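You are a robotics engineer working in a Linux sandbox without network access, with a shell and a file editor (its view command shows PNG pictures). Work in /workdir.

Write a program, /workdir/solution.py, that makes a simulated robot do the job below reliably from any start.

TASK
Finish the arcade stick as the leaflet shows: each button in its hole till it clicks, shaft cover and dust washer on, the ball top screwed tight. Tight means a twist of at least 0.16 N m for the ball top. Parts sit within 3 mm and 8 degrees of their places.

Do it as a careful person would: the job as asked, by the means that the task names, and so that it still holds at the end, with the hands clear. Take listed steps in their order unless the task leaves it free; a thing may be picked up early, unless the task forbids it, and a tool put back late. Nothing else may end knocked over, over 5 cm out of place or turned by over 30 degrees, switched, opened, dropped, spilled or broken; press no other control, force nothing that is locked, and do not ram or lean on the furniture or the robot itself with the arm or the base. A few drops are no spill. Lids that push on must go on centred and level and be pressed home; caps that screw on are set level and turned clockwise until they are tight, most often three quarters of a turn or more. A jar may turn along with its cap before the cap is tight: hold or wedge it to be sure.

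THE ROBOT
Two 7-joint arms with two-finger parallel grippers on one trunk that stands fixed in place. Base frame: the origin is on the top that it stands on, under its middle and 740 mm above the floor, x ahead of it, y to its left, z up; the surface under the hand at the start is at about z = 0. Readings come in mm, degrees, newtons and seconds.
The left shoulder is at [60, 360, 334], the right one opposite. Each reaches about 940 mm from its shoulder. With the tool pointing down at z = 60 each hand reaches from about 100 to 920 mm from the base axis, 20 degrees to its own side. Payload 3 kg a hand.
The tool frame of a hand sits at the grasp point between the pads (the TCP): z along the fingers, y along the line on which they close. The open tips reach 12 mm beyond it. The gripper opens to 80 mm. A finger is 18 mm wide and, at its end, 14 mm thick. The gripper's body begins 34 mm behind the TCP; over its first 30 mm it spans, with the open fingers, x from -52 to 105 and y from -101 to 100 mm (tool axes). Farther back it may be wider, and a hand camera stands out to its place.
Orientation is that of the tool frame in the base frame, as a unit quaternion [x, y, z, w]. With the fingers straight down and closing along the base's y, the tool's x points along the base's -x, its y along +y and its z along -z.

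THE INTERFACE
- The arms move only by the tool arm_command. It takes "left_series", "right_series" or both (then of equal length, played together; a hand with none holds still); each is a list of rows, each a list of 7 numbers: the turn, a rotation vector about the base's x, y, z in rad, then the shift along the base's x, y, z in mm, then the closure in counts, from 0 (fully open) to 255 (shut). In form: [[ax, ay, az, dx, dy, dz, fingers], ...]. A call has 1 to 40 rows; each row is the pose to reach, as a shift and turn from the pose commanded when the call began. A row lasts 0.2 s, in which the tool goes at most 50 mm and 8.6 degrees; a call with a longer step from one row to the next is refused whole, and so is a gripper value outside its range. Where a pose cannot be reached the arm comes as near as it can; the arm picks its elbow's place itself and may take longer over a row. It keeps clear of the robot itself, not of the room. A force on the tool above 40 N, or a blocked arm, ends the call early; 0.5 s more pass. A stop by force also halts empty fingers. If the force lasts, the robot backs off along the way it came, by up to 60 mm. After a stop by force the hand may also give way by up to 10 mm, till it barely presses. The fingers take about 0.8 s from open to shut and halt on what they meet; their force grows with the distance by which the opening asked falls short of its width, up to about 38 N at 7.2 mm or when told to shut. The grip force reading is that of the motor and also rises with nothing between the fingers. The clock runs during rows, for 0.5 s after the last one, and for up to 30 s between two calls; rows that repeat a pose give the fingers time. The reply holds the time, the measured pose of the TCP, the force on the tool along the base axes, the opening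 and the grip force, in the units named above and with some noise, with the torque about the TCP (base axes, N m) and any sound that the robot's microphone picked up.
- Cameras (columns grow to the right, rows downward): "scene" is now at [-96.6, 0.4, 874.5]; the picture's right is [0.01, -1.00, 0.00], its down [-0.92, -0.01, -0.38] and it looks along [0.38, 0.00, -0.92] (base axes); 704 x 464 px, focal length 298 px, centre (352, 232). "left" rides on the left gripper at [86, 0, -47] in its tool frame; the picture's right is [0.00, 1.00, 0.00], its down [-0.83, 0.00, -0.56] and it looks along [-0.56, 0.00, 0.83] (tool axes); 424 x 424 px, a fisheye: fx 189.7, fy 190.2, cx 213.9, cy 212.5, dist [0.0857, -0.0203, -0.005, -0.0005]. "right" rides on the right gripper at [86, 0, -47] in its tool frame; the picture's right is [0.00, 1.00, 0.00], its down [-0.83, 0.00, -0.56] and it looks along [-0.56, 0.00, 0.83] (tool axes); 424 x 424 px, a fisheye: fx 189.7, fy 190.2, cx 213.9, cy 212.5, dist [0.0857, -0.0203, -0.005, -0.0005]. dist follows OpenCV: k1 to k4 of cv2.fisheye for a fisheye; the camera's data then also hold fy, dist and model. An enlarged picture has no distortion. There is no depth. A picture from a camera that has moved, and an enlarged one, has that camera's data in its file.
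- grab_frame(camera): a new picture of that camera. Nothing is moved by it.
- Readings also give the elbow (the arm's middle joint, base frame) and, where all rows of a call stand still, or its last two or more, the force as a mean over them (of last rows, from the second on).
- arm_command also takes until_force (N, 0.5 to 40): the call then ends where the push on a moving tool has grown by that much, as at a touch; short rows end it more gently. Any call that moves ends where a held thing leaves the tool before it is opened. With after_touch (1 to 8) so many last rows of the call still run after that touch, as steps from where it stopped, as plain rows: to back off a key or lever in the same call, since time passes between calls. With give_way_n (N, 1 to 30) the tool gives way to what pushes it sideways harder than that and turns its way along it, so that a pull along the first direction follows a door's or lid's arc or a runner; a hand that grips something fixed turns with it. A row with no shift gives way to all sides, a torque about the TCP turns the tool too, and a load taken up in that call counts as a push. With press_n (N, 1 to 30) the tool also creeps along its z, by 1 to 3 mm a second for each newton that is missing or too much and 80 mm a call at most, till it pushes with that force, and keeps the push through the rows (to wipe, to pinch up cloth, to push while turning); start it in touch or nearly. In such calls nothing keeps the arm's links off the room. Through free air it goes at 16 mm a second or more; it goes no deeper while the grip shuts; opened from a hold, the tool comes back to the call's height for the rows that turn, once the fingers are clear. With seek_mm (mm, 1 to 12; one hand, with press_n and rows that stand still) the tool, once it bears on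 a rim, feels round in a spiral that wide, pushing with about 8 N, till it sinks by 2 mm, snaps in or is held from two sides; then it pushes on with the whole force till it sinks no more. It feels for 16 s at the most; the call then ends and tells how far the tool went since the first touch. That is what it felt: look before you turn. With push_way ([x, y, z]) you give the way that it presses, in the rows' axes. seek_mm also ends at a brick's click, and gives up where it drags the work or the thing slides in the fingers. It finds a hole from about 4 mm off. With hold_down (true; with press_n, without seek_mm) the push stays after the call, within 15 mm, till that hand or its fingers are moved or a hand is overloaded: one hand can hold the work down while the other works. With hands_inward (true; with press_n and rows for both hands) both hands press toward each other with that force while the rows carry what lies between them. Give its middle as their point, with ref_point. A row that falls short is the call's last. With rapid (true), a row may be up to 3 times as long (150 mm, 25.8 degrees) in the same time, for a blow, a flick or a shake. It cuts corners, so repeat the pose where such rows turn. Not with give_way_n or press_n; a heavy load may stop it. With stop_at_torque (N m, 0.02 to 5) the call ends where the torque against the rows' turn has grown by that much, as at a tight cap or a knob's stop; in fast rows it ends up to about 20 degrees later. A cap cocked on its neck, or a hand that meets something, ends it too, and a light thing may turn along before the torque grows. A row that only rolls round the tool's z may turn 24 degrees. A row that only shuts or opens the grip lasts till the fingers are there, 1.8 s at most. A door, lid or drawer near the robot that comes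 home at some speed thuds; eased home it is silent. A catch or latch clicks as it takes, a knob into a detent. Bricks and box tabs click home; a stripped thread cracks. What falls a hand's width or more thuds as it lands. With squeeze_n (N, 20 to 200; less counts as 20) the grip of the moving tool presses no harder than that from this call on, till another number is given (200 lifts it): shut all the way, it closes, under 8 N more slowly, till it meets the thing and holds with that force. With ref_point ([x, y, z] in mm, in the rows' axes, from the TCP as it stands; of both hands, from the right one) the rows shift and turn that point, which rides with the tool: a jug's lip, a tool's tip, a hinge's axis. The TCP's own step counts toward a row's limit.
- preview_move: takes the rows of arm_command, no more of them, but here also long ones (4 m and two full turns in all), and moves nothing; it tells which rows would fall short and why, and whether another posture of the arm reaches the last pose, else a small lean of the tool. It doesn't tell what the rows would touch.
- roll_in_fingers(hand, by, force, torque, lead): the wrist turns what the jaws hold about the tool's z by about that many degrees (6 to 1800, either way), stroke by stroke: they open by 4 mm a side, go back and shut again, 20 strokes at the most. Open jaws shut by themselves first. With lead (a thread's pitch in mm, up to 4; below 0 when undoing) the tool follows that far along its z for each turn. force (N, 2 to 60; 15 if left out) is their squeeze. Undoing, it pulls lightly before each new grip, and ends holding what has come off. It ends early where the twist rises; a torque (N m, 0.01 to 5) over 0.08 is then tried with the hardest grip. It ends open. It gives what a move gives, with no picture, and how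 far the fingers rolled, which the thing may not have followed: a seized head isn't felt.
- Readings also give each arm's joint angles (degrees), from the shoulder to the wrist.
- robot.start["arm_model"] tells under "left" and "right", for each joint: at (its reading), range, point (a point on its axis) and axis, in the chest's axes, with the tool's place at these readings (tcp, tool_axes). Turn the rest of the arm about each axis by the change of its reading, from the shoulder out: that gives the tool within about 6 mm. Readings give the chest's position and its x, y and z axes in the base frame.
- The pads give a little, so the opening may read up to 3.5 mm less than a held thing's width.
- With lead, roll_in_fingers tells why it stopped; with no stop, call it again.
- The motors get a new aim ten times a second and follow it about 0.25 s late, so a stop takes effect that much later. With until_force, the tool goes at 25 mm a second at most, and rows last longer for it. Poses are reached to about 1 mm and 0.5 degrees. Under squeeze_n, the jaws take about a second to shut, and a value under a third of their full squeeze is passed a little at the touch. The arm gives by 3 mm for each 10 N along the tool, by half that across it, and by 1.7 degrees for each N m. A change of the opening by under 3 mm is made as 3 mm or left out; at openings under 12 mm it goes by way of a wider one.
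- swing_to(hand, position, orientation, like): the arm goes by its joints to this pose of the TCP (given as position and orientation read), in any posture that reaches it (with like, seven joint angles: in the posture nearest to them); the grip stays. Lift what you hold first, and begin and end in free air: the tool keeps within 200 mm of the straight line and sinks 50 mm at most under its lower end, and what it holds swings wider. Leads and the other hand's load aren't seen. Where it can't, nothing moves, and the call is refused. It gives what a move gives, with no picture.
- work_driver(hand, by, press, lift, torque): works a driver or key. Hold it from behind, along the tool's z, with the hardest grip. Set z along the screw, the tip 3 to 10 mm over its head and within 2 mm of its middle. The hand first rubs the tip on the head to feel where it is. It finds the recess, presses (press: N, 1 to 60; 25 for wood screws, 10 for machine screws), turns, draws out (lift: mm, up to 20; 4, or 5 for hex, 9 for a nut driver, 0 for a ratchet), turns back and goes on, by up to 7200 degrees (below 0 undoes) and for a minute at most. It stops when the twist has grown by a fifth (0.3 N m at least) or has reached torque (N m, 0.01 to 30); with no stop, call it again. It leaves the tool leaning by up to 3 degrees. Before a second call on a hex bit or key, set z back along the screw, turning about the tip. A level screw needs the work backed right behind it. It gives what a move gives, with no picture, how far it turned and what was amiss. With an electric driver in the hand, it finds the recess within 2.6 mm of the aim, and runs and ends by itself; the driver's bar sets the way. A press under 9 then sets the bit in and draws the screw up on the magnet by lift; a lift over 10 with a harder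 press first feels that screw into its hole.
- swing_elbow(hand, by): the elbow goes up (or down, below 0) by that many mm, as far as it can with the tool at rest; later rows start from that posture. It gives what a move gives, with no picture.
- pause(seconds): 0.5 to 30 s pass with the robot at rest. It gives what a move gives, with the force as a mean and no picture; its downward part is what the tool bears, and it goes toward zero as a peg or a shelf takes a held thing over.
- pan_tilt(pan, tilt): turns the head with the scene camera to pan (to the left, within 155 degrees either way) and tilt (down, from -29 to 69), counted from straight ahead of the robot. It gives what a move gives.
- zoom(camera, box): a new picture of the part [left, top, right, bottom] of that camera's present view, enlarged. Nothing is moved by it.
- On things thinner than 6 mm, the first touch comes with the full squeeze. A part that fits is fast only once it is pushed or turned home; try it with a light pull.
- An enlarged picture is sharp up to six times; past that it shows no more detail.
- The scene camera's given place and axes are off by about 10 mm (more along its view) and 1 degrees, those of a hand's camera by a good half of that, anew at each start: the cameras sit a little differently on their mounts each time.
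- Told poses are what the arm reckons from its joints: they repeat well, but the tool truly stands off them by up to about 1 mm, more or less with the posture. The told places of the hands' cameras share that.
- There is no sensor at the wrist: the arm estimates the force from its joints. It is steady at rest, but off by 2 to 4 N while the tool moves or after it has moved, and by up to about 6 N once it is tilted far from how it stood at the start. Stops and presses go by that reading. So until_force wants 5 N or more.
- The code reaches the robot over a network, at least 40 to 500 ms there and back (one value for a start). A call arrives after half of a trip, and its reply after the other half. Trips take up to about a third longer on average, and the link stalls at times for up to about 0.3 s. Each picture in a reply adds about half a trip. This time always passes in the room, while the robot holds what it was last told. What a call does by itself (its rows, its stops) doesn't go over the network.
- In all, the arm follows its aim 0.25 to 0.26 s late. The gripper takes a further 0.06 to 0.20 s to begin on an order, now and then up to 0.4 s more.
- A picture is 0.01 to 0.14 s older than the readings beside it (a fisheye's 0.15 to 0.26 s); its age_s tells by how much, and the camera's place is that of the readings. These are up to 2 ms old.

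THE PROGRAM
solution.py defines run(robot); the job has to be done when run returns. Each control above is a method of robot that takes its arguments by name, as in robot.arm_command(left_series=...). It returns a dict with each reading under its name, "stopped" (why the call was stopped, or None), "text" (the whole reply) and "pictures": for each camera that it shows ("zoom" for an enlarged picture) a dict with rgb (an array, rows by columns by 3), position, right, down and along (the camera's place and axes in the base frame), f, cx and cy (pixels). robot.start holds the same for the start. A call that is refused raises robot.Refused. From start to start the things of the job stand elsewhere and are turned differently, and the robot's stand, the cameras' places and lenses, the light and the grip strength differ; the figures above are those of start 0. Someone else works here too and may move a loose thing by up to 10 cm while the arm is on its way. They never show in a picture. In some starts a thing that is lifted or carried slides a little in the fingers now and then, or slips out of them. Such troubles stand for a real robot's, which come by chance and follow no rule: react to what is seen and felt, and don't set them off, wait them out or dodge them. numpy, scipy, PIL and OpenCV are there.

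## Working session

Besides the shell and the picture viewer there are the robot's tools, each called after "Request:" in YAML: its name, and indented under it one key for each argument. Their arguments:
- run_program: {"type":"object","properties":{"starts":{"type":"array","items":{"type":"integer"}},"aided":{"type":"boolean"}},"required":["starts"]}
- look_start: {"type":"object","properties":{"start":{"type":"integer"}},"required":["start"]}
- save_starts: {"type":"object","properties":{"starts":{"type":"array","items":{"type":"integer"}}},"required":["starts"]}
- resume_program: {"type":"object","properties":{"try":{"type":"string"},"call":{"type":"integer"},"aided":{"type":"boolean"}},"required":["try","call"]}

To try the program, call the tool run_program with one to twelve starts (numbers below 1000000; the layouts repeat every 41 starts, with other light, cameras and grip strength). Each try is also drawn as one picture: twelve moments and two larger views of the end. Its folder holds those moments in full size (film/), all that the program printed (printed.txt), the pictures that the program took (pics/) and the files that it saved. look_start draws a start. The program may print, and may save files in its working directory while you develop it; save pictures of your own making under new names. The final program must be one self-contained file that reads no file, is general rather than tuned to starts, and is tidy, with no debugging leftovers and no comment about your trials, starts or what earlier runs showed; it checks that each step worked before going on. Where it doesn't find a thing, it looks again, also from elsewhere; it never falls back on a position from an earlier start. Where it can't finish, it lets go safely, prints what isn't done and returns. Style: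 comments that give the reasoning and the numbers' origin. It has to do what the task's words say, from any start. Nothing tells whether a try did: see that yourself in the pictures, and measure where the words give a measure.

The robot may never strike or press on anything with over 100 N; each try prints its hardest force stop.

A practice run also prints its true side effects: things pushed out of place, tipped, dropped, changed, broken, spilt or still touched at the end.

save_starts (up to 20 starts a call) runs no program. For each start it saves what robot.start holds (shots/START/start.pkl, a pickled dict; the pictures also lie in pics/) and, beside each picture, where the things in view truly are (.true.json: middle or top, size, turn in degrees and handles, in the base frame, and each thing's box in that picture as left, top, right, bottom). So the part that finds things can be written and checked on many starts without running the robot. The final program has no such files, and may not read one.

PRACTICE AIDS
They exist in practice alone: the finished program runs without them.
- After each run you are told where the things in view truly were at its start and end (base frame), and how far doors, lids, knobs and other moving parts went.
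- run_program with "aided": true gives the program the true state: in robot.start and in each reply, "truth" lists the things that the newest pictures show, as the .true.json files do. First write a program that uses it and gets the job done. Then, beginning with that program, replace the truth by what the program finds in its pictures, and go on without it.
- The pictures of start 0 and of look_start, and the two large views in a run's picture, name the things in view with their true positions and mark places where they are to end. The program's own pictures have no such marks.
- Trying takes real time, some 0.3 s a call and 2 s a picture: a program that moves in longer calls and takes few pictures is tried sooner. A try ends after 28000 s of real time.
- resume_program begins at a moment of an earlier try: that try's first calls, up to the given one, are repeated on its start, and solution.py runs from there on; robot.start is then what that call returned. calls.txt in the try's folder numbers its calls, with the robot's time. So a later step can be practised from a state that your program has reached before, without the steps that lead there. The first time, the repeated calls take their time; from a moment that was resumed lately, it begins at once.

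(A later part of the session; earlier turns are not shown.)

```bash
cd /workdir; cat src/c_*.py src/d_*.py
```

```text
# ------------------------------------------------------------------------- measuring by camera

# Colours as (log red/green, log green/blue), which shading hardly changes; read off pictures.
COLOURS = [("table", 0.25, 0.42), ("table", 0.30, 0.58), ("white", 0.02, 0.02),
           ("white", 0.10, 0.12), ("teal", -0.7, 0.0), ("red", 1.0, 0.2), ("red", 1.0, 0.48),
           ("red", 0.7, 0.1), ("orange", 0.72, 0.78), ("orange", 0.63, 0.47),
           ("yellow", 0.27, 1.1), ("green", -0.45, 0.6), ("blue", -0.3, -0.42)]
COLOUR_NAMES = np.array([c[0] for c in COLOURS])
COLOUR_VALUES = np.array([c[1:] for c in COLOURS], np.float32)


def chroma(rgb):
    logs = np.log(np.maximum(rgb, 0) + 6)  # the 6 tames the grain in dark pixels
    return logs[..., :2] - logs[..., 1:]


def colour_gap(rgb, colour):
    values = COLOUR_VALUES[COLOUR_NAMES == colour]
    return np.linalg.norm(chroma(rgb)[..., None, :] - values, axis=-1).min(-1)


def name_colours(rgb, cast=0.):
    """The name of each pixel's nearest colour."""
    gaps = ((chroma(rgb)[..., None, :] - cast - COLOUR_VALUES) ** 2).sum(-1)
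    return COLOUR_NAMES[gaps.argmin(-1)]


class View(Body):
    """A picture without distortion. Its axes are right, down and along; screens are the things
    that may stand in the way of what is looked at."""

    def __init__(self, rgb, at, axes, f, centre, screens=()):
        super().__init__(at, axes)
        self.rgb, self.f, self.centre, self.screens = rgb, f, np.array(centre), list(screens)

    def pixels(self, points):
        p = self.local(points)
        return self.centre + self.f * p[..., :2] / np.maximum(p[..., 2:], 1)

    def rays(self, pixels):
        p = (np.asarray(pixels) - self.centre) / self.f
        return unit(np.concatenate([p, np.ones_like(p[..., :1])], -1) @ self.axes.T)

    def on_level(self, pixels, z):
        rays = self.rays(pixels)
        return self.at + rays * (z - self.at[2]) / rays[..., 2:]

    def shows(self, points, margin=3):
        pixels = self.pixels(points)
        return ((pixels > margin) & (pixels < np.array(self.rgb.shape[1::-1]) - margin)).all(-1)

    def sample(self, points):
        pixels = (self.pixels(points) - 0.5).astype(np.float32)
        return cv2.remap(self.rgb, pixels, None, cv2.INTER_CUBIC, borderMode=cv2.BORDER_REPLICATE)

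    def hidden(self, points, screens):
        blocked = np.zeros(len(points), bool)
        for screen in screens:
            blocked |= screen.blocks(points, self.at)
        return blocked


def trace(view, body, reach, screens=()):
    """Looks across each visible edge of the body, up to reach either way, for the real edge.

    Gives the points, their normals, how far out the real edges lie, and how sure each is (0..1).
    """
    found = [(np.zeros((0, 3)), np.zeros((0, 3)), np.zeros(0), np.zeros(0))]
    groups = body.edges(view.at)
    every = np.vstack([group.points for group in groups])
    seen = view.shows(every)
    seen[seen] = ~view.hidden(every[seen], [body, *view.screens, *screens])
    ends = np.cumsum([len(group.points) for group in groups])
    for (points, normals, colour), keep in zip(groups, np.split(seen, ends[:-1])):
        if not keep.any():
            continue
        points, normals = points[keep], normals[keep]
        pixel = view.local(points)[:, 2].mean() / view.f
        pace = max(pixel / 2, reach / 16, 0.12)
        count = int(np.ceil(reach / pace)) + 1
        offsets = pace * np.arange(-count, count + 1)

        def across(by):
            rgb = view.sample(points[:, None] + (offsets + by)[:, None] * normals[:, None])
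            return np.maximum(cv2.GaussianBlur(rgb, (7, 1), 1.2), 0)

        change = (across(pace) - across(-pace)) / (across(0).mean(1, keepdims=True) + 30)
        if colour in ("dark", "bright"):
            strength = np.maximum(change.sum(-1) * (1 if colour == "dark" else -1), 0)
        else:
            strength = np.abs(change).sum(-1)
        if colour not in ("dark", "bright", "white"):
            # Glare bleaches the outer millimetre of a glossy part, so its colour counts deeper in.
            inside = np.minimum(*[colour_gap(across(-4 * pace - d), colour) for d in (0, 1.5)])
            strength *= np.clip((colour_gap(across(4 * pace), colour) - inside) / 0.3, 0, 1)
        # Of two like edges the nearer one wins.
        best = np.argmax(strength * np.exp(-0.7 * (offsets / reach) ** 2), 1)
        inner = np.clip(best, 1, len(offsets) - 2)
        before, peak, after = (strength[np.arange(len(best)), inner + k] for k in (-1, 0, 1))
        between = np.clip((after - before) / (4 * peak - 2 * before - 2 * after + 1e-6), -1, 1)
        sure = peak ** 2 / (peak ** 2 + 0.08 ** 2) * (best == inner)  # 0.08 is twice the grain
        found.append((points, normals, offsets[inner] + pace * between, sure))
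    return [np.concatenate(column) for column in zip(*found)]


def levers(points, normals, pivot):
    """How far each edge goes outward for a shift of its body, and for a turn about the pivot."""
    return np.hstack([normals, np.cross(points - pivot, normals)])


def robust_step(rows, offsets, sure, reach, spread, strayed):
    """The step that best explains the offsets, with stray edges weighed down. The unknowns have
    already strayed so far from their first guess, which is good to within spread."""
    scale = max(reach / 4, 0.2)
    step, weights = np.zeros(len(spread)), sure
    for _ in range(6):
        # Neighbouring edge points share their errors, so each counts as good to 1 mm only.
        normal = rows.T @ (weights[:, None] * rows) + np.diag(spread ** -2.)
        step = np.linalg.solve(normal, rows.T @ (weights * offsets) - strayed / spread ** 2)
        weights = sure / (1 + ((offsets - rows @ step) / scale) ** 2) ** 2
    return step


def support(views, body, screens=()):
    """The share of the body's visible edges that the pictures confirm."""
    total = count = 0
    for view in views:
        near = max(0.5, distance(view.at, body.at) / view.f)
        _, _, offsets, sure = trace(view, body, 2.5 * near, screens)
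        total += (sure * np.exp(-0.5 * (offsets / near) ** 2)).sum()
        count += len(sure)
    return total / max(count, 30)


def fit(views, body, shift, tilt, reaches=(4, 2.5, 1.5, 1), screens=(), frame=np.eye(3)):
    """Moves the body till its edges lie on those in the pictures. shift and tilt tell how far
    it may be from the guess, along and about the axes of frame."""
    spread = np.r_[np.broadcast_to(shift, 3), np.radians(np.broadcast_to(tilt, 3))]
    basis, strayed = np.kron(np.eye(2), frame), np.zeros(6)
    for reach in reaches:
        traces = [trace(view, body, reach, screens) for view in views]
        points, normals, offsets, sure = map(np.concatenate, zip(*traces))
        step = robust_step(levers(points, normals, body.at) @ basis, offsets, sure, reach,
                           spread, strayed)
        strayed += step
        body = body.moved(basis @ step)
    return body


def find_socket(view, ball):
    """The ball, turned so that its hole is where the picture shows it; None if it shows none."""
    # Seen more than 65 degrees off its axis, the hole is too thin a slit.
    sight = axes_about(view.at - ball.at)
    turns = [v for v in grid(*[np.radians(np.arange(-66, 67, 2.5))] * 2, [0.]) if v @ v < 1.3]
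    frames = np.array([sight @ spin(v) for v in turns])
    flat = np.vstack([0.5 * SOCKET * circle(6), 1.7 * SOCKET * circle(12)]) - SPHERE.foot * UP
    points = ball.at + np.einsum("nij,kj->nki", frames, flat)
    rgb = view.sample(points)
    dark = (rgb[:, :6, 0].mean(1) + 3) / (np.sort(rgb[:, 6:, 0])[:, 2] + 3)
    hidden = view.hidden(points[:, :6].reshape(-1, 3), view.screens).reshape(-1, 6).any(1)
    dark[hidden | ((name_colours(rgb[:, 6:]) == "red").mean(1) < 0.6)] = 1
    if dark.min() > 0.75:  # shading alone gives 0.9 and more, the hole about 0.5
        return None
    ball = Part(BALL, ball.at, -frames[dark.argmin()][:, 2])
    return fit([view], ball, 1, 10, (2, 1.5, 1, 1))


def calibrate(views, case, error, spread, case_spread):
    """Finds the camera's error and the case's place with which all views agree on its edges.
    The views stand where the camera was told to be; the spreads tell what to trust how far."""
    spread = np.r_[np.repeat(spread, 3), case_spread, case_spread, 0.01, 0.01, 0.01, case_spread / 3]
    spread[[3, 4, 5, 9, 10, 11]] *= np.pi / 180
    strayed = np.r_[error, np.zeros(6)]
    for reach in (10, 8, 5, 3, 2, 1.5, 1, 1):
        rows, traces = [], []
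        for view in views:
            view = corrected(view, strayed[:6])
            points, normals, *found = trace(view, case, max(reach, 1.5 * view.at[2] / view.f))
            rows.append(np.hstack([-levers(points, normals, view.at) @ np.kron(np.eye(2), view.axes),
                                   levers(points, normals, case.at)]))
            traces.append(found)
        step = robust_step(np.vstack(rows), *map(np.concatenate, zip(*traces)), reach, spread,
                           strayed)
        strayed += step
        case = case.moved(step[6:])
    return strayed[:6], case


def corrected(camera, error):
    """The camera where it truly is; the error is a shift and a turn in its own axes."""
    return camera.placed(camera.world(error[:3]), camera.axes @ spin(error[3:]))


# ---------------------------------------------------------------------------- cameras and arms

def told_place(picture):
    axes = np.column_stack([picture["right"], picture["down"], picture["along"]])
    return Body(picture["position"], Rotation.from_matrix(axes).as_matrix())


class Camera:
    """error is how the camera truly stands from its told place: a shift and a turn, own axes."""

    def __init__(self, robot, name):
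        self.robot, self.name, self.error = robot, name, np.zeros(6)
        self.lens = robot.start["pictures"][name]
        self.size = np.array(self.lens["rgb"].shape[1::-1], float)
        self.told = told_place(self.lens)

    def pixels(self, place, points):
        lens, p = self.lens, place.local(points)
        flat = p[:, :2] / np.maximum(p[:, 2:], 1)
        if lens.get("model") == "fisheye":
            r = np.linalg.norm(flat, axis=1, keepdims=True) + 1e-9
            t = np.arctan(r)
            flat *= t * (1 + sum(k * t ** (2 * n + 2) for n, k in enumerate(lens["dist"]))) / r
        return flat * lens["f"] + [lens["cx"], lens["cy"]]

    def zoom(self, points):
        """An enlarged picture that holds these points."""
        pixels = self.pixels(corrected(self.told, self.error), points)
        low, high = np.clip([pixels.min(0), pixels.max(0)], 0, self.size)
        half = self.size / 2 * np.clip(((high - low) / self.size).max(), 1 / 6, 0.99)
        middle = np.clip((low + high) / 2, half + 1, self.size - half - 1)
        box = np.r_[middle - half, middle + half].tolist()
        picture = self.robot.zoom(camera=self.name, box=box)["pictures"]["zoom"]
        self.told = told_place(picture)
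        place = corrected(self.told, self.error)
        rgb = cv2.GaussianBlur(picture["rgb"].astype(np.float32), (0, 0), 0.7)
        return View(rgb, place.at, place.axes, picture["f"], (picture["cx"], picture["cy"]))


class Pose(Body):
    """A place of the tool. At yaw 0 and pitch 0 it points down with its camera toward the robot;
    a pitch below 0 leans it toward the camera's side. The jaws always close level."""

    def __init__(self, at, yaw, pitch=0.):
        super().__init__(at, turn(UP, yaw) @ np.diag([-1., 1., -1.]) @ turn(EY, pitch))
        self.yaw, self.pitch = float(yaw), float(pitch)

    def raised(self, by, back=0.):
        """So much higher, and so much farther back along the tool."""
        return self.placed(self.at + by * UP - back * self.axes[:, 2])

    def toward(self, other, share):
        return Pose(self.at + share * (other.at - self.at),
                    self.yaw + share * (other.yaw - self.yaw),
                    self.pitch + share * (other.pitch - self.pitch))

    def steps_to(self, other, length, degrees):
        """How many steps of that length or turn it is to the other pose."""
        return max(distance(self.at, other.at) / length,
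                   np.hypot(other.yaw - self.yaw, other.pitch - self.pitch) / degrees)


TIPS = 12.  # how far the fingers reach beyond the tool's point


def finger_boxes(opening):
    """Pads and shanks in the tool's frame, as measured in pictures."""
    y = opening / 2
    return [box for s in (-1, 1) for box in (Box((-9, 9), (s * y, s * (y + 15)), (-6, TIPS)),
                                             Box((-10.5, 10.5), (s * y, s * (y + 26)), (-34, -6)))]


# The rest of the hand, likewise: its bar, the lug on its back, the camera and its stalk.
HAND_BOXES = [Box((-21, 21), (-104, 101), (-70, -34)), Box((-31, 31), (-104, 101), (-105, -70)),
              Box((-52, -31), (-17, 17), (-87, -47)), Box((72, 110), (-15, 15), (-88, -47)),
              Box((30, 72), (-15, 15), (-110, -80))]


def closure_for(opening):
    return int(round(255 * np.clip(1 - opening / 80, 0, 1)))


SHOULDER = np.array([60., 360., 334.])  # the left one
HOME_JOINTS = [-48., -28., 0., 136., 0., 72., -28.]  # of a parked arm with its elbow straight up

# The robot keeps its hands well clear of its own two columns and of its mast. Each row is a point
# of the tool and its least distance from a column and from the mast; fitted to what preview_move
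# allows, they are good to 7 mm.
KEEP_CLEAR = np.array([(0, 0, 0, 92, 94), (0, -50, -30, 140, 68), (0, 0, -30, 140, 60),
                       (0, 50, -30, 140, 68), (0, -110, -36, 0, 68), (0, 110, -36, 0, 68),
                       (0, 0, -90, 171, 60), (0, 0, -207, 171, 60), (62, 0, -65, 144, 46)])


def crowding(pose):
    """By how much the hand may be too near the robot itself."""
    x, y, _ = pose.world(KEEP_CLEAR[:, :3]).T
    gaps = np.column_stack([np.hypot(x - 52, np.abs(y) - SHOULDER[1]), np.hypot(x + 3, y)])
    return max(0., (KEEP_CLEAR[:, 3:] + 7 - gaps).max())


class Arm:
    def __init__(self, robot, side):
        self.robot, self.side, self.sign = robot, side, 1 if side == "left" else -1
        self.shoulder = SHOULDER * [1, self.sign, 1]
        # Parked here it hides nothing from the scene camera and is out of the other's way.
        self.home = Pose([330, 660 * self.sign, 400], 20 * self.sign)
        self.camera, self.closure = Camera(robot, side), 0
        self.mount = self.camera.told.seen_from(self.told_tool(robot.start))
        self.held = None  # the part in the fingers, in the tool's frame
        self.read(robot.start)

    def told_tool(self, reply):
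        axes = Rotation.from_quat(reply[f"{self.side}_orientation"]).as_matrix()
        return Body(reply[f"{self.side}_position"], axes)

    def note(self, tool):
        self.tool = tool
        self.camera.told = self.mount.carried_by(tool)
        # The last joint tells which way round the tool is wound.
        rough = heading(tool.at - self.shoulder) + self.sign * self.joints[6]
        yaw = rough + wrap(heading(tool.axes[:, 1]) - 90 - rough)
        along = Pose(tool.at, yaw).axes.T @ tool.axes[:, 2]
        self.pose = Pose(tool.at, yaw, np.degrees(np.arctan2(along[0], along[2])))

    def read(self, reply):
        """Takes in a reply; tells whether the call ran through."""
        self.joints = reply[f"{self.side}_joint angles"]
        self.note(self.told_tool(reply))
        self.text, self.opening = reply["text"], reply[f"{self.side}_gripper_width"]
        self.force = np.array(reply[f"{self.side}_force"])
        return not reply["stopped"] and "out of reach" not in self.text

    def rows(self, poses, start):
        rows, last = [], np.zeros(3)
        for pose in poses:
            vector = Rotation.from_matrix(pose.axes @ start.axes.T).as_rotvec()
            # Past half a turn the vector goes on growing instead of jumping to the other side.
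            last = min(vector, vector - 2 * np.pi * unit(vector), key=lambda v: distance(v, last))
            rows.append([*last.tolist(), *(pose.at - start.at).tolist(), self.closure])
        return rows

    def command(self, rows, **options):
        return self.read(self.robot.arm_command(**{f"{self.side}_series": rows}, **options))

    def stay(self, count=1, **options):
        return self.command([[0., 0., 0., 0., 0., 0., self.closure]] * count, **options)

    def go(self, *path, pace=45., **options):
        """Along straight lines through these poses, easing in and out of each, at pace mm a row.
        Rows count from the measured pose, which also takes out any standing error."""
        poses = []
        for start, end in zip([self.pose, *path], path):
            steps = start.steps_to(end, pace, 7.5)
            ramp = 0.35 if pace > 5 else 1.
            speeds = np.array([1.])
            while speeds.sum() < steps or speeds[0] > ramp:
                count = np.arange(1, len(speeds) + 2)
                speeds = np.minimum(1, ramp * np.minimum(count, count[::-1]))
            poses += [start.toward(end, share) for share in speeds.cumsum() / speeds.sum()]
        poses.append(poses[-1])  # time to settle
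        start = self.tool
        for first in range(0, len(poses), 40):
            if not self.command(self.rows(poses[first:first + 40], start), **options):
                return False
            start = poses[first:first + 40][-1]
        return True

    def travel(self, *path, **options):
        """A move through free air, with whatever is held."""
        clear = self.go(*path, **options)
        expect(self.held is None or self.opening > 5, "the part slipped from the fingers")
        expect(clear, "a move was stopped")

    def follow(self, route):
        """The last leg of a route leads down among the things, so it ends at a touch."""
        self.travel(*route[:-1])
        self.travel(route[-1], pace=25, until_force=12)

    def untangle(self):
        """The arm picks its elbow's place itself and drifts into postures that reach less."""
        if np.abs(np.subtract(self.joints, HOME_JOINTS)).max() > 30:
            with suppress(self.robot.Refused):
                self.read(self.robot.swing_to(
                    hand=self.side, position=self.home.at.tolist(), like=HOME_JOINTS,
                    orientation=Rotation.from_matrix(self.home.axes).as_quat().tolist()))

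    def reaches(self, *path):
        poses = []
        for start, end in zip([self.pose, *path], path):
            count = int(start.steps_to(end, 400, 30)) + 1
            poses += [start.toward(end, (k + 1) / count) for k in range(count)]
        reply = self.robot.preview_move(**{f"{self.side}_series": self.rows(poses, self.tool)})
        return "every row is in reach" in reply["text"]

    def set_jaws(self, opening, **options):
        self.closure = closure_for(opening)
        self.stay(**options)

    def look(self, points):
        """An enlarged picture of these points, with the own hand as what may hide them."""
        view = self.camera.zoom(np.asarray(points))
        # The picture tells the orientation more finely than the reading. Its place is taken from
        # the reading, so that what is seen and what is moved share one frame.
        self.note(Body(self.tool.at, self.camera.told.axes @ self.mount.axes.T))
        view.at, view.screens = self.eye(self.tool).at, self.screens()
        return view

    def screens(self):
        return [box.carried_by(self.tool) for box in finger_boxes(self.opening) + HAND_BOXES[:1]]

    def eye(self, pose):
        """The true place of the camera, were the tool at this pose."""
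        return corrected(self.mount.carried_by(pose), self.camera.error)

    def easy_yaw(self, at):
        """The last joint's range of 328 degrees lies about the arm's heading, 45 degrees inward."""
        return heading(at - self.shoulder) - 45 * self.sign

    def unwound(self, at, yaw):
        """The turn of this yaw that the last joint can take."""
        return self.easy_yaw(at) + wrap(yaw - self.easy_yaw(at))

    def wrist(self, pose):
        """The wrist joint lies 210 mm behind the tool and 88 mm off its axis, toward the arm."""
        back = pose.world([0, 0, -210])
        return back + 88 * unit(np.cross(pose.axes[:, 2],
                                         np.cross(self.shoulder - back, pose.axes[:, 2])))

    def strain(self, pose):
        """A price for poses near the robot, or near the end of the elbow's or wrist's range."""
        span = distance(self.wrist(pose), self.shoulder)
        twist = abs(pose.yaw - self.easy_yaw(pose.at))
        return (0.3 * max(0., 300 - span, span - 620) + 3 * max(0., 225 - span, span - 710)
                + 0.5 * max(0., twist - 110) + 5 * crowding(pose))

    def effort(self, pose):
        """A small price for the way there, to settle ties."""
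        return 0.008 * distance(self.pose.at, pose.at) + 0.02 * abs(self.pose.yaw - pose.yaw)


def around(point, radius):
    """Points that frame a ball of this radius, for a picture."""
    return point + radius * unit(grid(*[(-1., 0., 1.)] * 3))
```

```bash
cd /workdir; cat src/e_*.py src/f_*.py
```

```text
# ------------------------------------------------------------------------ the map of the table

CELL = 2.
MAP_X, MAP_Y = np.arange(-100, 760, CELL), np.arange(-800, 800, CELL)
MAP = grid(MAP_X, MAP_Y, [0.]).reshape(len(MAP_X), len(MAP_Y), 3)
# The stretch of table where parts may lie: between the arms, from the mast to the wall.
FIELD = grid([0., 590.], [-500., 480.], [0.])
# The mast and its clamp, and an arm's foot; measured in pictures.
MAST = [Box((-100, 50), (-46, 46), (0, 900)), Box((0, 84), (-28, 28), (0, 116))]
ARM_FOOT_RADIUS = 80.
WALL_X = 690.


class Spot(namedtuple("Spot", "kinds ground view levels alone")):
    """A patch in a view that may be a part of one of these kinds, resting on one of these
    levels; alone is how free of furniture it stands (0..1)."""

    def place(self, level):
        """Seen from aside, a part's middle stands nearer the camera than its patch."""
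        height = level - self.kinds[0].shape.foot
        return self.ground + (self.view.at - self.ground) * height / self.view.at[2]

    @property
    def at(self):
        return self.place(self.levels[0])

    def likeness(self, kind):
        """About 1 for a part of this kind that stands free, and under 0.3 for most else."""
        trust = {k: recognise(self.view, k, self.at, self.levels[0], 4)[1] for k in self.kinds}
        return (0.3 + 2 * trust[kind] - max(trust.values())) * self.alone ** 2


def cells(points):
    """Map coordinates in OpenCV's order: column (y), then row (x)."""
    return ((points[..., :2] - [MAP_X[0], MAP_Y[0]]) / CELL)[..., ::-1]


def footprint(points):
    mask = np.zeros(MAP.shape[:2], np.uint8)
    cv2.fillConvexPoly(mask, cv2.convexHull(np.round(cells(points) * 16).astype(np.int32)), 1,
                       shift=4)
    return mask > 0


def grown(mask, by):
    return cv2.dilate(mask.astype(np.uint8), disc(by / CELL)) > 0


def opened(mask, width):
    """Without what is narrower than width."""
    return cv2.morphologyEx(mask.astype(np.uint8), cv2.MORPH_OPEN, disc(width / CELL / 2)) > 0


def patches(mask, least, most):
    """The connected patches whose area lies between these many square mm."""
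    count, labels, stats, _ = cv2.connectedComponentsWithStats(mask.astype(np.uint8))
    return [labels == k for k in range(1, count) if least < stats[k, 4] * CELL ** 2 < most]


def from_arm_feet():
    return np.hypot(MAP[..., 0] - SHOULDER[0], np.abs(MAP[..., 1]) - SHOULDER[1])


def find_case(view, done, yaws=range(0, 360, 4)):
    """Matches a grey panel with marks at its holes against the picture, then fits its edges."""
    points = MAP[::2, ::2] + PANEL * UP
    rgb = cv2.resize(view.sample(MAP + PANEL * UP), points.shape[1::-1], None, 0, 0, cv2.INTER_AREA)
    seen, grey = view.shows(points), np.clip(rgb.mean(-1), 0, 255)
    usual = cv2.medianBlur(grey.astype(np.uint8), 15) + 10.
    panel = seen & (name_colours(rgb) == "white") & (grey < 1.5 * usual)
    marked = seen * np.clip(4 * np.abs(grey + 10 - usual) / usual + ~panel, 0, 1)
    ticks = 2 * CELL * np.arange(-45, 46)
    near = grid(ticks, ticks, [0.]).reshape(len(ticks), len(ticks), 3)
    seats = np.array([step.seat[:2] for step in STEPS])
    best = (-np.inf,)
    for yaw in yaws:
        flat = (near @ turn(UP, yaw))[..., :2]
        outside = (np.abs(flat) - Case.HALF).max(-1)
        from_seat = np.linalg.norm(flat[..., None, :] - seats, axis=-1).min(-1)
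        plain, rim, holes = (outside < -4) & (from_seat > 18), abs(outside - 12) < 8, from_seat < 13
        score = sum(cv2.filter2D(layer.astype(np.float32), -1, yes / yes.sum() - no / no.sum())
                    for layer, yes, no in ((panel, plain, rim), (marked, holes, plain)))
        top = np.unravel_index(score.argmax(), score.shape)
        if score[top] > best[0]:
            best = (score[top], Case(points[top], yaw, done))
    case = fit([view], best[1], (10, 10, 5), (0.01, 0.01, 5), (8, 6, 4, 3, 2, 2))
    return Case(case.at, heading(case.axes[:, 0]), done) if support([view], case) > 0.4 else None


def rough_calibration(views, case):
    """A hand camera's shift misplaces the case by a step that turns with the hand. So views from
    several sides give a first guess of both: the case, and the camera's error."""
    yaws = heading(case.axes[:, 0]) + np.arange(-8, 9, 4)
    found = [(view, seen) for view in views for seen in [find_case(view, case.done, yaws)] if seen]
    expect(len(found) > 2, "the hand camera sees the case from too few sides")
    rows = np.vstack([np.hstack([np.eye(2), -view.axes[:2]]) for view, _ in found])
    answer = np.linalg.lstsq(rows, np.ravel([seen.at[:2] for _, seen in found]), rcond=0.01)[0]
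    return found[0][1].placed(at_height(answer, PANEL)), np.r_[answer[2:], 0, 0, 0]


def find_board(view, peg):
    boards = [Board(at_height(peg, 0), turn(UP, yaw)) for yaw in range(0, 360, 6)]
    board = max(boards, key=lambda b: support([view], b))
    board = fit([view], board, (2, 2, 0.01), (0.01, 0.01, 5), (3, 2))
    return board if support([view], board) > 0.42 else None


def ways_to_rest(kind, at, level):
    """Upright, on its head, and on its side in every direction; on the case also leaning."""
    shape, axes = kind.shape, [UP]
    if shape is TUBE:
        axes += list(circle(12)[:6])
    elif shape in (LARGE, SMALL):  # lying, a button rests on its flange and its foot: 5 degrees up
        axes += [-UP, *(circle(12) + 0.09 * UP)]
    if level > Board.SEAT and shape is not SPHERE:
        axes += list(0.4 * circle(8) + UP)
    return [Part(kind, at, axis).resting(level) for axis in axes]


def recognise(view, kind, at, level, reach):
    """The part of this kind that best explains the picture near this place, and its support."""
    tried = []
    for guess in ways_to_rest(kind, at, level):
        swivel = 15 if 10 < guess.tilt < 170 else 0.01
        part = fit([view], guess, (reach, reach, 0.3), (0.01, 0.01, swivel), (reach, reach / 2, 2))
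        tried.append((support([view], part), part))
    # It may also lean on something or stand on something thin, most of all on the case.
    leeway = 3 if level > Board.SEAT else 1
    part = fit([view], max(tried, key=lambda t: t[0])[1], (2, 2, leeway),
               0.01 if kind is BALL else 4 * leeway, (1 + leeway, 2, 1.5, 1, 1))
    return part, support([view], part)


class Survey:
    """What one picture from above tells: spots that may be parts, and how high all else may be."""

    def __init__(self, view, case):
        self.view, self.spots = view, []
        self.loose = {step.kind for step in STEPS if step not in case.done}
        rgb, seen = view.sample(MAP), view.shows(MAP)
        seen[seen] = ~view.hidden(MAP[seen], view.screens)
        # The table's wood tells the light's colour cast.
        wood = seen & (name_colours(rgb) == "table")
        names = name_colours(rgb, np.median(chroma(rgb[wood]), 0) - COLOUR_VALUES[0]
                             if wood.any() else 0.)
        wood, grey = seen & (names == "table"), rgb.mean(-1)
        self.panel = seen & self.shadow(case.world(grid(*np.outer(Case.HALF - 4, [-1, 1]), [0.])))
        fitted = np.any([self.shadow(part.skin()) for part in case.fittings()], 0)
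        mast = np.vstack([MAST[1].skin(300), grid([-100., 55.], [-55., 55.], [0., 120.])])
        explained = grown(self.shadow(case.block().skin(300)) | self.shadow(mast), 5)
        free, light = seen & ~grown(fitted, 4), np.median(grey[seen & (wood | explained)])
        ground = wood | explained | grown(opened(seen & (grey < 0.5 * light), 100), 6)  # or a mat

        # Glare bleaches much of a glossy cap, so the colours vote over a few mm round each cell.
        # It also blurs the line between red and orange; the shapes tell those apart later.
        families = ((RED, BALL, ORANGE), (YELLOW,), (GREEN,), (BLUE,))
        masks = [free & np.isin(names, [kind.colour for kind in kinds]) for kinds in families]
        votes = np.array([cv2.GaussianBlur(mask.astype(np.float32), (0, 0), 5 / CELL)
                          for mask in masks])
        vivid, winner = votes.sum(0) > 0.3, votes.argmax(0)
        for k, kinds in enumerate(families):
            for patch in patches(opened(vivid & (winner == k), 14), 250, 6000):
                # Buttons printed on the leaflet have no ground round them.
                if ground[grown(patch, 12) & ~grown(patch, 4)].mean() > 0.3:
                    explained |= grown(patch, 6)
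                    for piece in self.split(patch):
                        self.add(kinds, piece, 1.)

        # White parts are grey patches too small to be furniture, or bright ones on the panel.
        other = seen & ~wood & ~explained
        pale = (other & ~grown(opened(other, 50), 2) & (from_arm_feet() > ARM_FOOT_RADIUS + 25)
                & (grey > 0.4 * light))
        if self.panel.any():
            pale |= opened(free & self.panel & ~grown(vivid, 6)
                           & (grey > 1.5 * np.median(grey[self.panel])), 8)
        for patch in patches(opened(grown(pale, 2), 10), 150, 2200):
            alone = (wood | explained)[grown(patch, 12) & ~grown(patch, 3)].mean()
            if alone > 0.5:
                self.add((WASHER if patch.sum() * CELL ** 2 > 950 else COVER,), patch, alone)
            if alone > 0.9:
                other &= ~grown(patch, 4)
        self.guess = self.guess_heights(opened(other, 8) | ~seen)

    def shadow(self, points):
        """The cells of the map that these points hide from the camera."""
        eye = self.view.at
        return footprint(eye + (points - eye) * eye[2] / np.maximum(eye[2] - points[:, 2:], 1))

    def add(self, kinds, patch, alone):
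        if self.panel[patch].mean() > 0.6:
            # On the panel; a button may also be cocked in a hole, or down in it on its tabs.
            levels = (PANEL,) if kinds[0].shape.bore else (PANEL, PANEL - 7, PANEL - 19.5)
        else:
            levels = (Board.SEAT, Board.HEIGHT, 0) if WASHER in kinds else (0, Board.HEIGHT)
        kinds = [kind for kind in kinds if kind in self.loose]
        if kinds:
            self.spots.append(Spot(kinds, MAP[patch].mean(0), self.view, levels, alone))

    def split(self, patch):
        """Parts of one colour may touch: a patch much larger than one button is cut across."""
        middle = MAP[patch].mean(0)
        count = int(patch.sum() / self.shadow(Part(RED, middle).resting(0).skin()).sum() + 0.62)
        along = (MAP - middle) @ np.linalg.svd(MAP[patch] - middle, full_matrices=False)[2][0]
        cuts = np.quantile(along[patch], np.linspace(0, 1, max(count, 1) + 1))
        return [patch & (along >= low) & (along <= high) for low, high in zip(cuts, cuts[1:])]

    @staticmethod
    def guess_heights(other):
        """One picture gives no heights, so these err on the high side: the things on the rack
        stand a little in from its edge and are 105 mm high at most, and the leaflets at the back
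        rise by 1.65 mm for each mm from their feet, to 265 mm."""
        other = ~opened(~other, 24)
        inward = cv2.distanceTransform(other.astype(np.uint8), cv2.DIST_L2, 5) * CELL
        behind = np.zeros(other.shape, np.float32)
        for row in np.flatnonzero(MAP_X > 420):
            behind[row] = (behind[row - 1] + CELL) * other[row]
        return np.maximum(np.minimum(5 * inward, 108), np.minimum(2 * behind, 270))


# ------------------------------------------------------------------------------------ planning

# From so far over a grasp and back along the tool the camera sees the part well past the fingers.
HOVER = (25., 35.)
BARRED = 1e5  # the price of a pose at which the hand would hit something
LANE_X = 420.  # along this line both arms reach everywhere, clear of their own columns
PITCHES = (-36, 60)  # beyond these the hand touches the table with a part standing on it
STRAIGHT = 13.  # with more pitch than this the finger tips come too low over the panel

# A way to hold a part or to put it somewhere; the least costly one in reach is taken.
Option = namedtuple("Option", "cost arm pose opening")


class Room:
    """How high things stand over each cell of the map, as layers with a price for entering."""

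    def __init__(self, case, board, spots, guess):
        known = np.where((from_arm_feet() < ARM_FOOT_RADIUS) | (MAP[..., 0] > WALL_X), 900., 0.)
        lumps = [case.block().skin(300) + 1.5 * UP, *(box.skin(1000) for box in MAST),
                 *(part.skin() for part in case.fittings()),
                 *(Part(spot.kinds[0], spot.at).skin() for spot in spots)]
        if board:
            lumps += [board.corners() + Board.HEIGHT * UP,
                      *(board.world(peg + 5 * circle(8) + Board.PEG_HEIGHT * UP)
                        for peg in Board.PEGS)]
        for points in lumps:
            known = np.maximum(known, footprint(points) * points[:, 2].max())
        self.taken = np.maximum(known, guess) > 0

        def widened(heights, by):
            return cv2.dilate(heights.astype(np.float32), disc(by / CELL))

        # The price is for each mm that the hand dips into a layer, up to 10 mm for what is known.
        self.layers = [(widened(known, 2), 1e6, 10), (widened(known, 6), 3, 10),
                       (widened(known, 12), 1, 10), (guess, 3, 60), (widened(guess, 16), 0.4, 60)]

    def dips(self, heights, points):
        column, row = np.clip(np.round(cells(points)).astype(int), 0,
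                              np.array(heights.shape[::-1]) - 1).T
        return max(0., (heights[row, column] - points[:, 2]).max())

    def risk(self, arm, pose, hand):
        """The price of standing at this pose; hand is what outline() gives."""
        fingers, body = (pose.world(points) for points in hand)
        points = np.vstack([fingers - UP, body - 4 * UP, around(arm.wrist(pose), 75)])
        return sum(price * min(self.dips(heights, points), most)
                   for heights, price, most in self.layers)

    def sees(self, eye, target):
        return self.dips(self.layers[0][0], np.linspace(target, eye, 40)[2:]) == 0

    def clearings(self, near):
        """Places on the bare table with the most room round them, best first."""
        room = cv2.distanceTransform((~self.taken).astype(np.uint8), cv2.DIST_L2, 5) * CELL
        handy = (np.abs(MAP - [335, 0, 0]) < [185, 400, 1]).all(-1) & (from_arm_feet() > 260)
        worth = handy * (np.minimum(room, 90) - 0.03 * np.linalg.norm(MAP - near, axis=-1))
        for _ in range(5):
            place = MAP[np.unravel_index(worth.argmax(), worth.shape)]
            worth = worth * (np.linalg.norm(MAP - place, axis=-1) > 70)
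            yield place


# The last link of the arm is a drum round the tool's axis behind the hand.
HAND_BODY = np.vstack([*(box.skin(9) for box in HAND_BOXES),
                       *(90 * circle(40) - back * UP for back in (110, 150, 190))])


@lru_cache(None)
def outline(opening):
    return np.vstack([box.skin(4) for box in finger_boxes(opening)]), HAND_BODY


def climbs(pose, height):
    """Ways from the pose up to that height: straight up and, from a leaning pose, back along the
    tool, which keeps the wrist away from an overhanging shoulder."""
    rise = max(0., height - pose.at[2])
    slanted = [pose.raised(0, rise / -pose.axes[2, 2])] if abs(pose.pitch) > STRAIGHT else []
    return slanted + [pose.raised(rise)]


def route(room, arm, goal, *onward):
    """Poses that lead up, across and down to the goal, such that the onward ones are in reach
    too. A low way is preferred: what slips from the fingers then has not far to fall."""
    fingers, body = outline(round(arm.opening))
    hand = (np.vstack([fingers, arm.held.skin()]) if arm.held else fingers, body)

    def price(path):
        # Straight up from where the hand stands is always free.
        legs = path if distance(path[0].at[:2], arm.pose.at[:2]) < 1 else [arm.pose, *path]
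        poses = [a.toward(b, share) for a, b in zip(legs, legs[1:])
                 for share in np.linspace(0, 1, int(a.steps_to(b, 20, 10)) + 2)]
        risk = max(room.risk(arm, pose.raised(-10), hand) for pose in poses)
        strain = np.mean(np.sort([arm.strain(pose) for pose in poses])[-5:])
        return risk + strain + path[-2].at[2] / 20 + 2 * len(path)

    direct = [[start, end, goal] for height in (135, 200, 300)
              for start, end in product(climbs(arm.pose, height), climbs(goal, height))]
    by_lane = [[start, *(Pose([LANE_X, *pose.at[1:]], pose.yaw) for pose in (start, end)), end, goal]
               for start, end, _ in direct]
    ways = [way for paths in (direct, by_lane)
            for way in sorted(zip(map(price, paths), paths), key=lambda way: way[0])[:3]]
    for cost, path in sorted(ways, key=lambda way: way[0]):
        if cost < BARRED and arm.reaches(*path, *onward):
            return path
    return None


def by_cost(room, options):
    """The options from the least costly on. The room's price is slow to reckon, so it is added
    only to those that come up."""
    queue = sorted((option.cost, k, False) for k, option in enumerate(options))
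    while queue:
        cost, k, priced = heapq.heappop(queue)
        _, arm, pose, opening = options[k]
        if priced:
            yield options[k]._replace(cost=cost)
        else:
            cost += room.risk(arm, pose, outline(round(opening)))
            if cost < BARRED:
                heapq.heappush(queue, (cost, k, True))


def righting_pitch(held):
    """The tool's pitch at which the held part stands most nearly upright."""
    return float(np.degrees(np.arctan2(held.axis[0], -held.axis[2])))


def held_tilt(held, pitch):
    return angle(Pose(np.zeros(3), 0, pitch).axes @ held.axis, UP)


def goes_on(held, leeway=0.):
    """Whether the part can go on as it is held. The ball is screwed about the tool's axis."""
    if held.kind is BALL:
        return held_tilt(held, 0) < 1 + leeway
    pitch = righting_pitch(held)
    return abs(pitch) < STRAIGHT + leeway and held_tilt(held, pitch) < 5


def grasp_pose(part, yaw, pitch, aside=0.):
    """The part's grip lies 4 mm short of the finger tips, toward their lower corner; a ball taken
    straight lies in the middle of the pads. aside shifts the grasp along the tool's x.
    Also tells by how much the floor keeps the tips from getting that far down."""
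    pose = Pose(np.zeros(3), yaw, pitch)
    bite = np.array([np.clip(aside - 6 * np.sin(np.radians(pitch)), -7, 7), 0,
                     3 if part.kind is BALL and abs(pitch) < STRAIGHT else 8])
    along = abs(part.axis @ pose.axes[:, 1]) > 0.7  # taken end to end
    pose = pose.placed(part.at + (0 if along else part.shape.grip) * part.axis - pose.axes @ bite)
    bottom = part.at[2] - part.depth
    floor = PANEL if bottom > Board.PEG_HEIGHT else min(bottom, Board.HEIGHT)
    short = max(0., floor + 1.5 - pose.world([(-9, 0, TIPS), (9, 0, TIPS)])[:, 2].min())
    return pose.raised(short), short


def grasps(room, arms, part, inertia):
    """Every way to take the part, priced by how well it can then be stood upright; inertia weighs
    the way there."""
    options, skin = [], part.skin() - part.at
    ends = [part, Part(part.kind, part.at, -part.axis)] if part.kind is COVER else [part]
    for part in ends if part.tilt > 45 else [max(ends, key=lambda end: end.axis[2])]:
        lying = 15 < part.tilt < 165
        step = 90 if lying and part.kind is not BALL else 15
        for yaw, pitch, aside in grid(heading(part.axis) * lying + np.arange(0, 360, step),
                                      np.arange(PITCHES[0], PITCHES[1] + 1, 3), (0, -5, 5)):
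            pose, short = grasp_pose(part, yaw, pitch, aside)
            held, opening = part.seen_from(pose), np.ptp(skin @ pose.axes[:, 1]) + 10
            needed = righting_pitch(held)
            left = held_tilt(held, np.clip(needed, *np.add(PITCHES, (3, -3))))
            cost = (0.4 * abs(needed) + 30 * (not goes_on(held)) + 3 * abs(aside) + 10 * short
                    + 2 * max(0., left - part.shape.topple / 2) + 80 * (left > part.shape.topple)
                    + 25 * (not room.sees(arms[0].eye(pose.raised(*HOVER)).at, part.at)))
            for arm in arms:
                pose = Pose(pose.at, arm.unwound(pose.at, yaw), pitch)
                options.append(Option(cost + arm.strain(pose) + inertia * arm.effort(pose),
                                      arm, pose, opening))
    return options


def next_grasp(room, arms, part):
    """A part set down still leaning is next taken at a steep pitch; this is that grasp's price."""
    if part.tilt < part.shape.topple:
        return 0.
    poses = [(arm, grasp_pose(part, arm.unwound(part.at, heading(part.axis) + side), pitch)[0])
             for arm in arms for side, pitch in ((0, PITCHES[1] - 3), (180, PITCHES[0] + 6))]
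    return min(100., *(arm.strain(pose) + room.risk(arm, pose, outline(46)) for arm, pose in poses))


def holding(held, foot, yaw, pitch):
    """The pose of the tool that puts the held part's foot at this point."""
    pose = Pose(np.zeros(3), yaw, pitch)
    return pose.placed(foot - pose.axes @ held.foot)


def placings(arm, foot, pitches):
    """Every way to bring the held part's foot to this point and let go there."""
    options = []
    for yaw, pitch in grid(np.arange(0, 360, 15), pitches):
        pose = holding(arm.held, foot, arm.unwound(foot, yaw), pitch)
        low = arm.held.carried_by(pose)
        pose = pose.raised(foot[2] + low.depth - low.at[2])
        cost = 4 * held_tilt(arm.held, pitch) + arm.strain(pose) + arm.effort(pose)
        options.append(Option(cost, arm, pose, arm.opening + 10))
    return options
```

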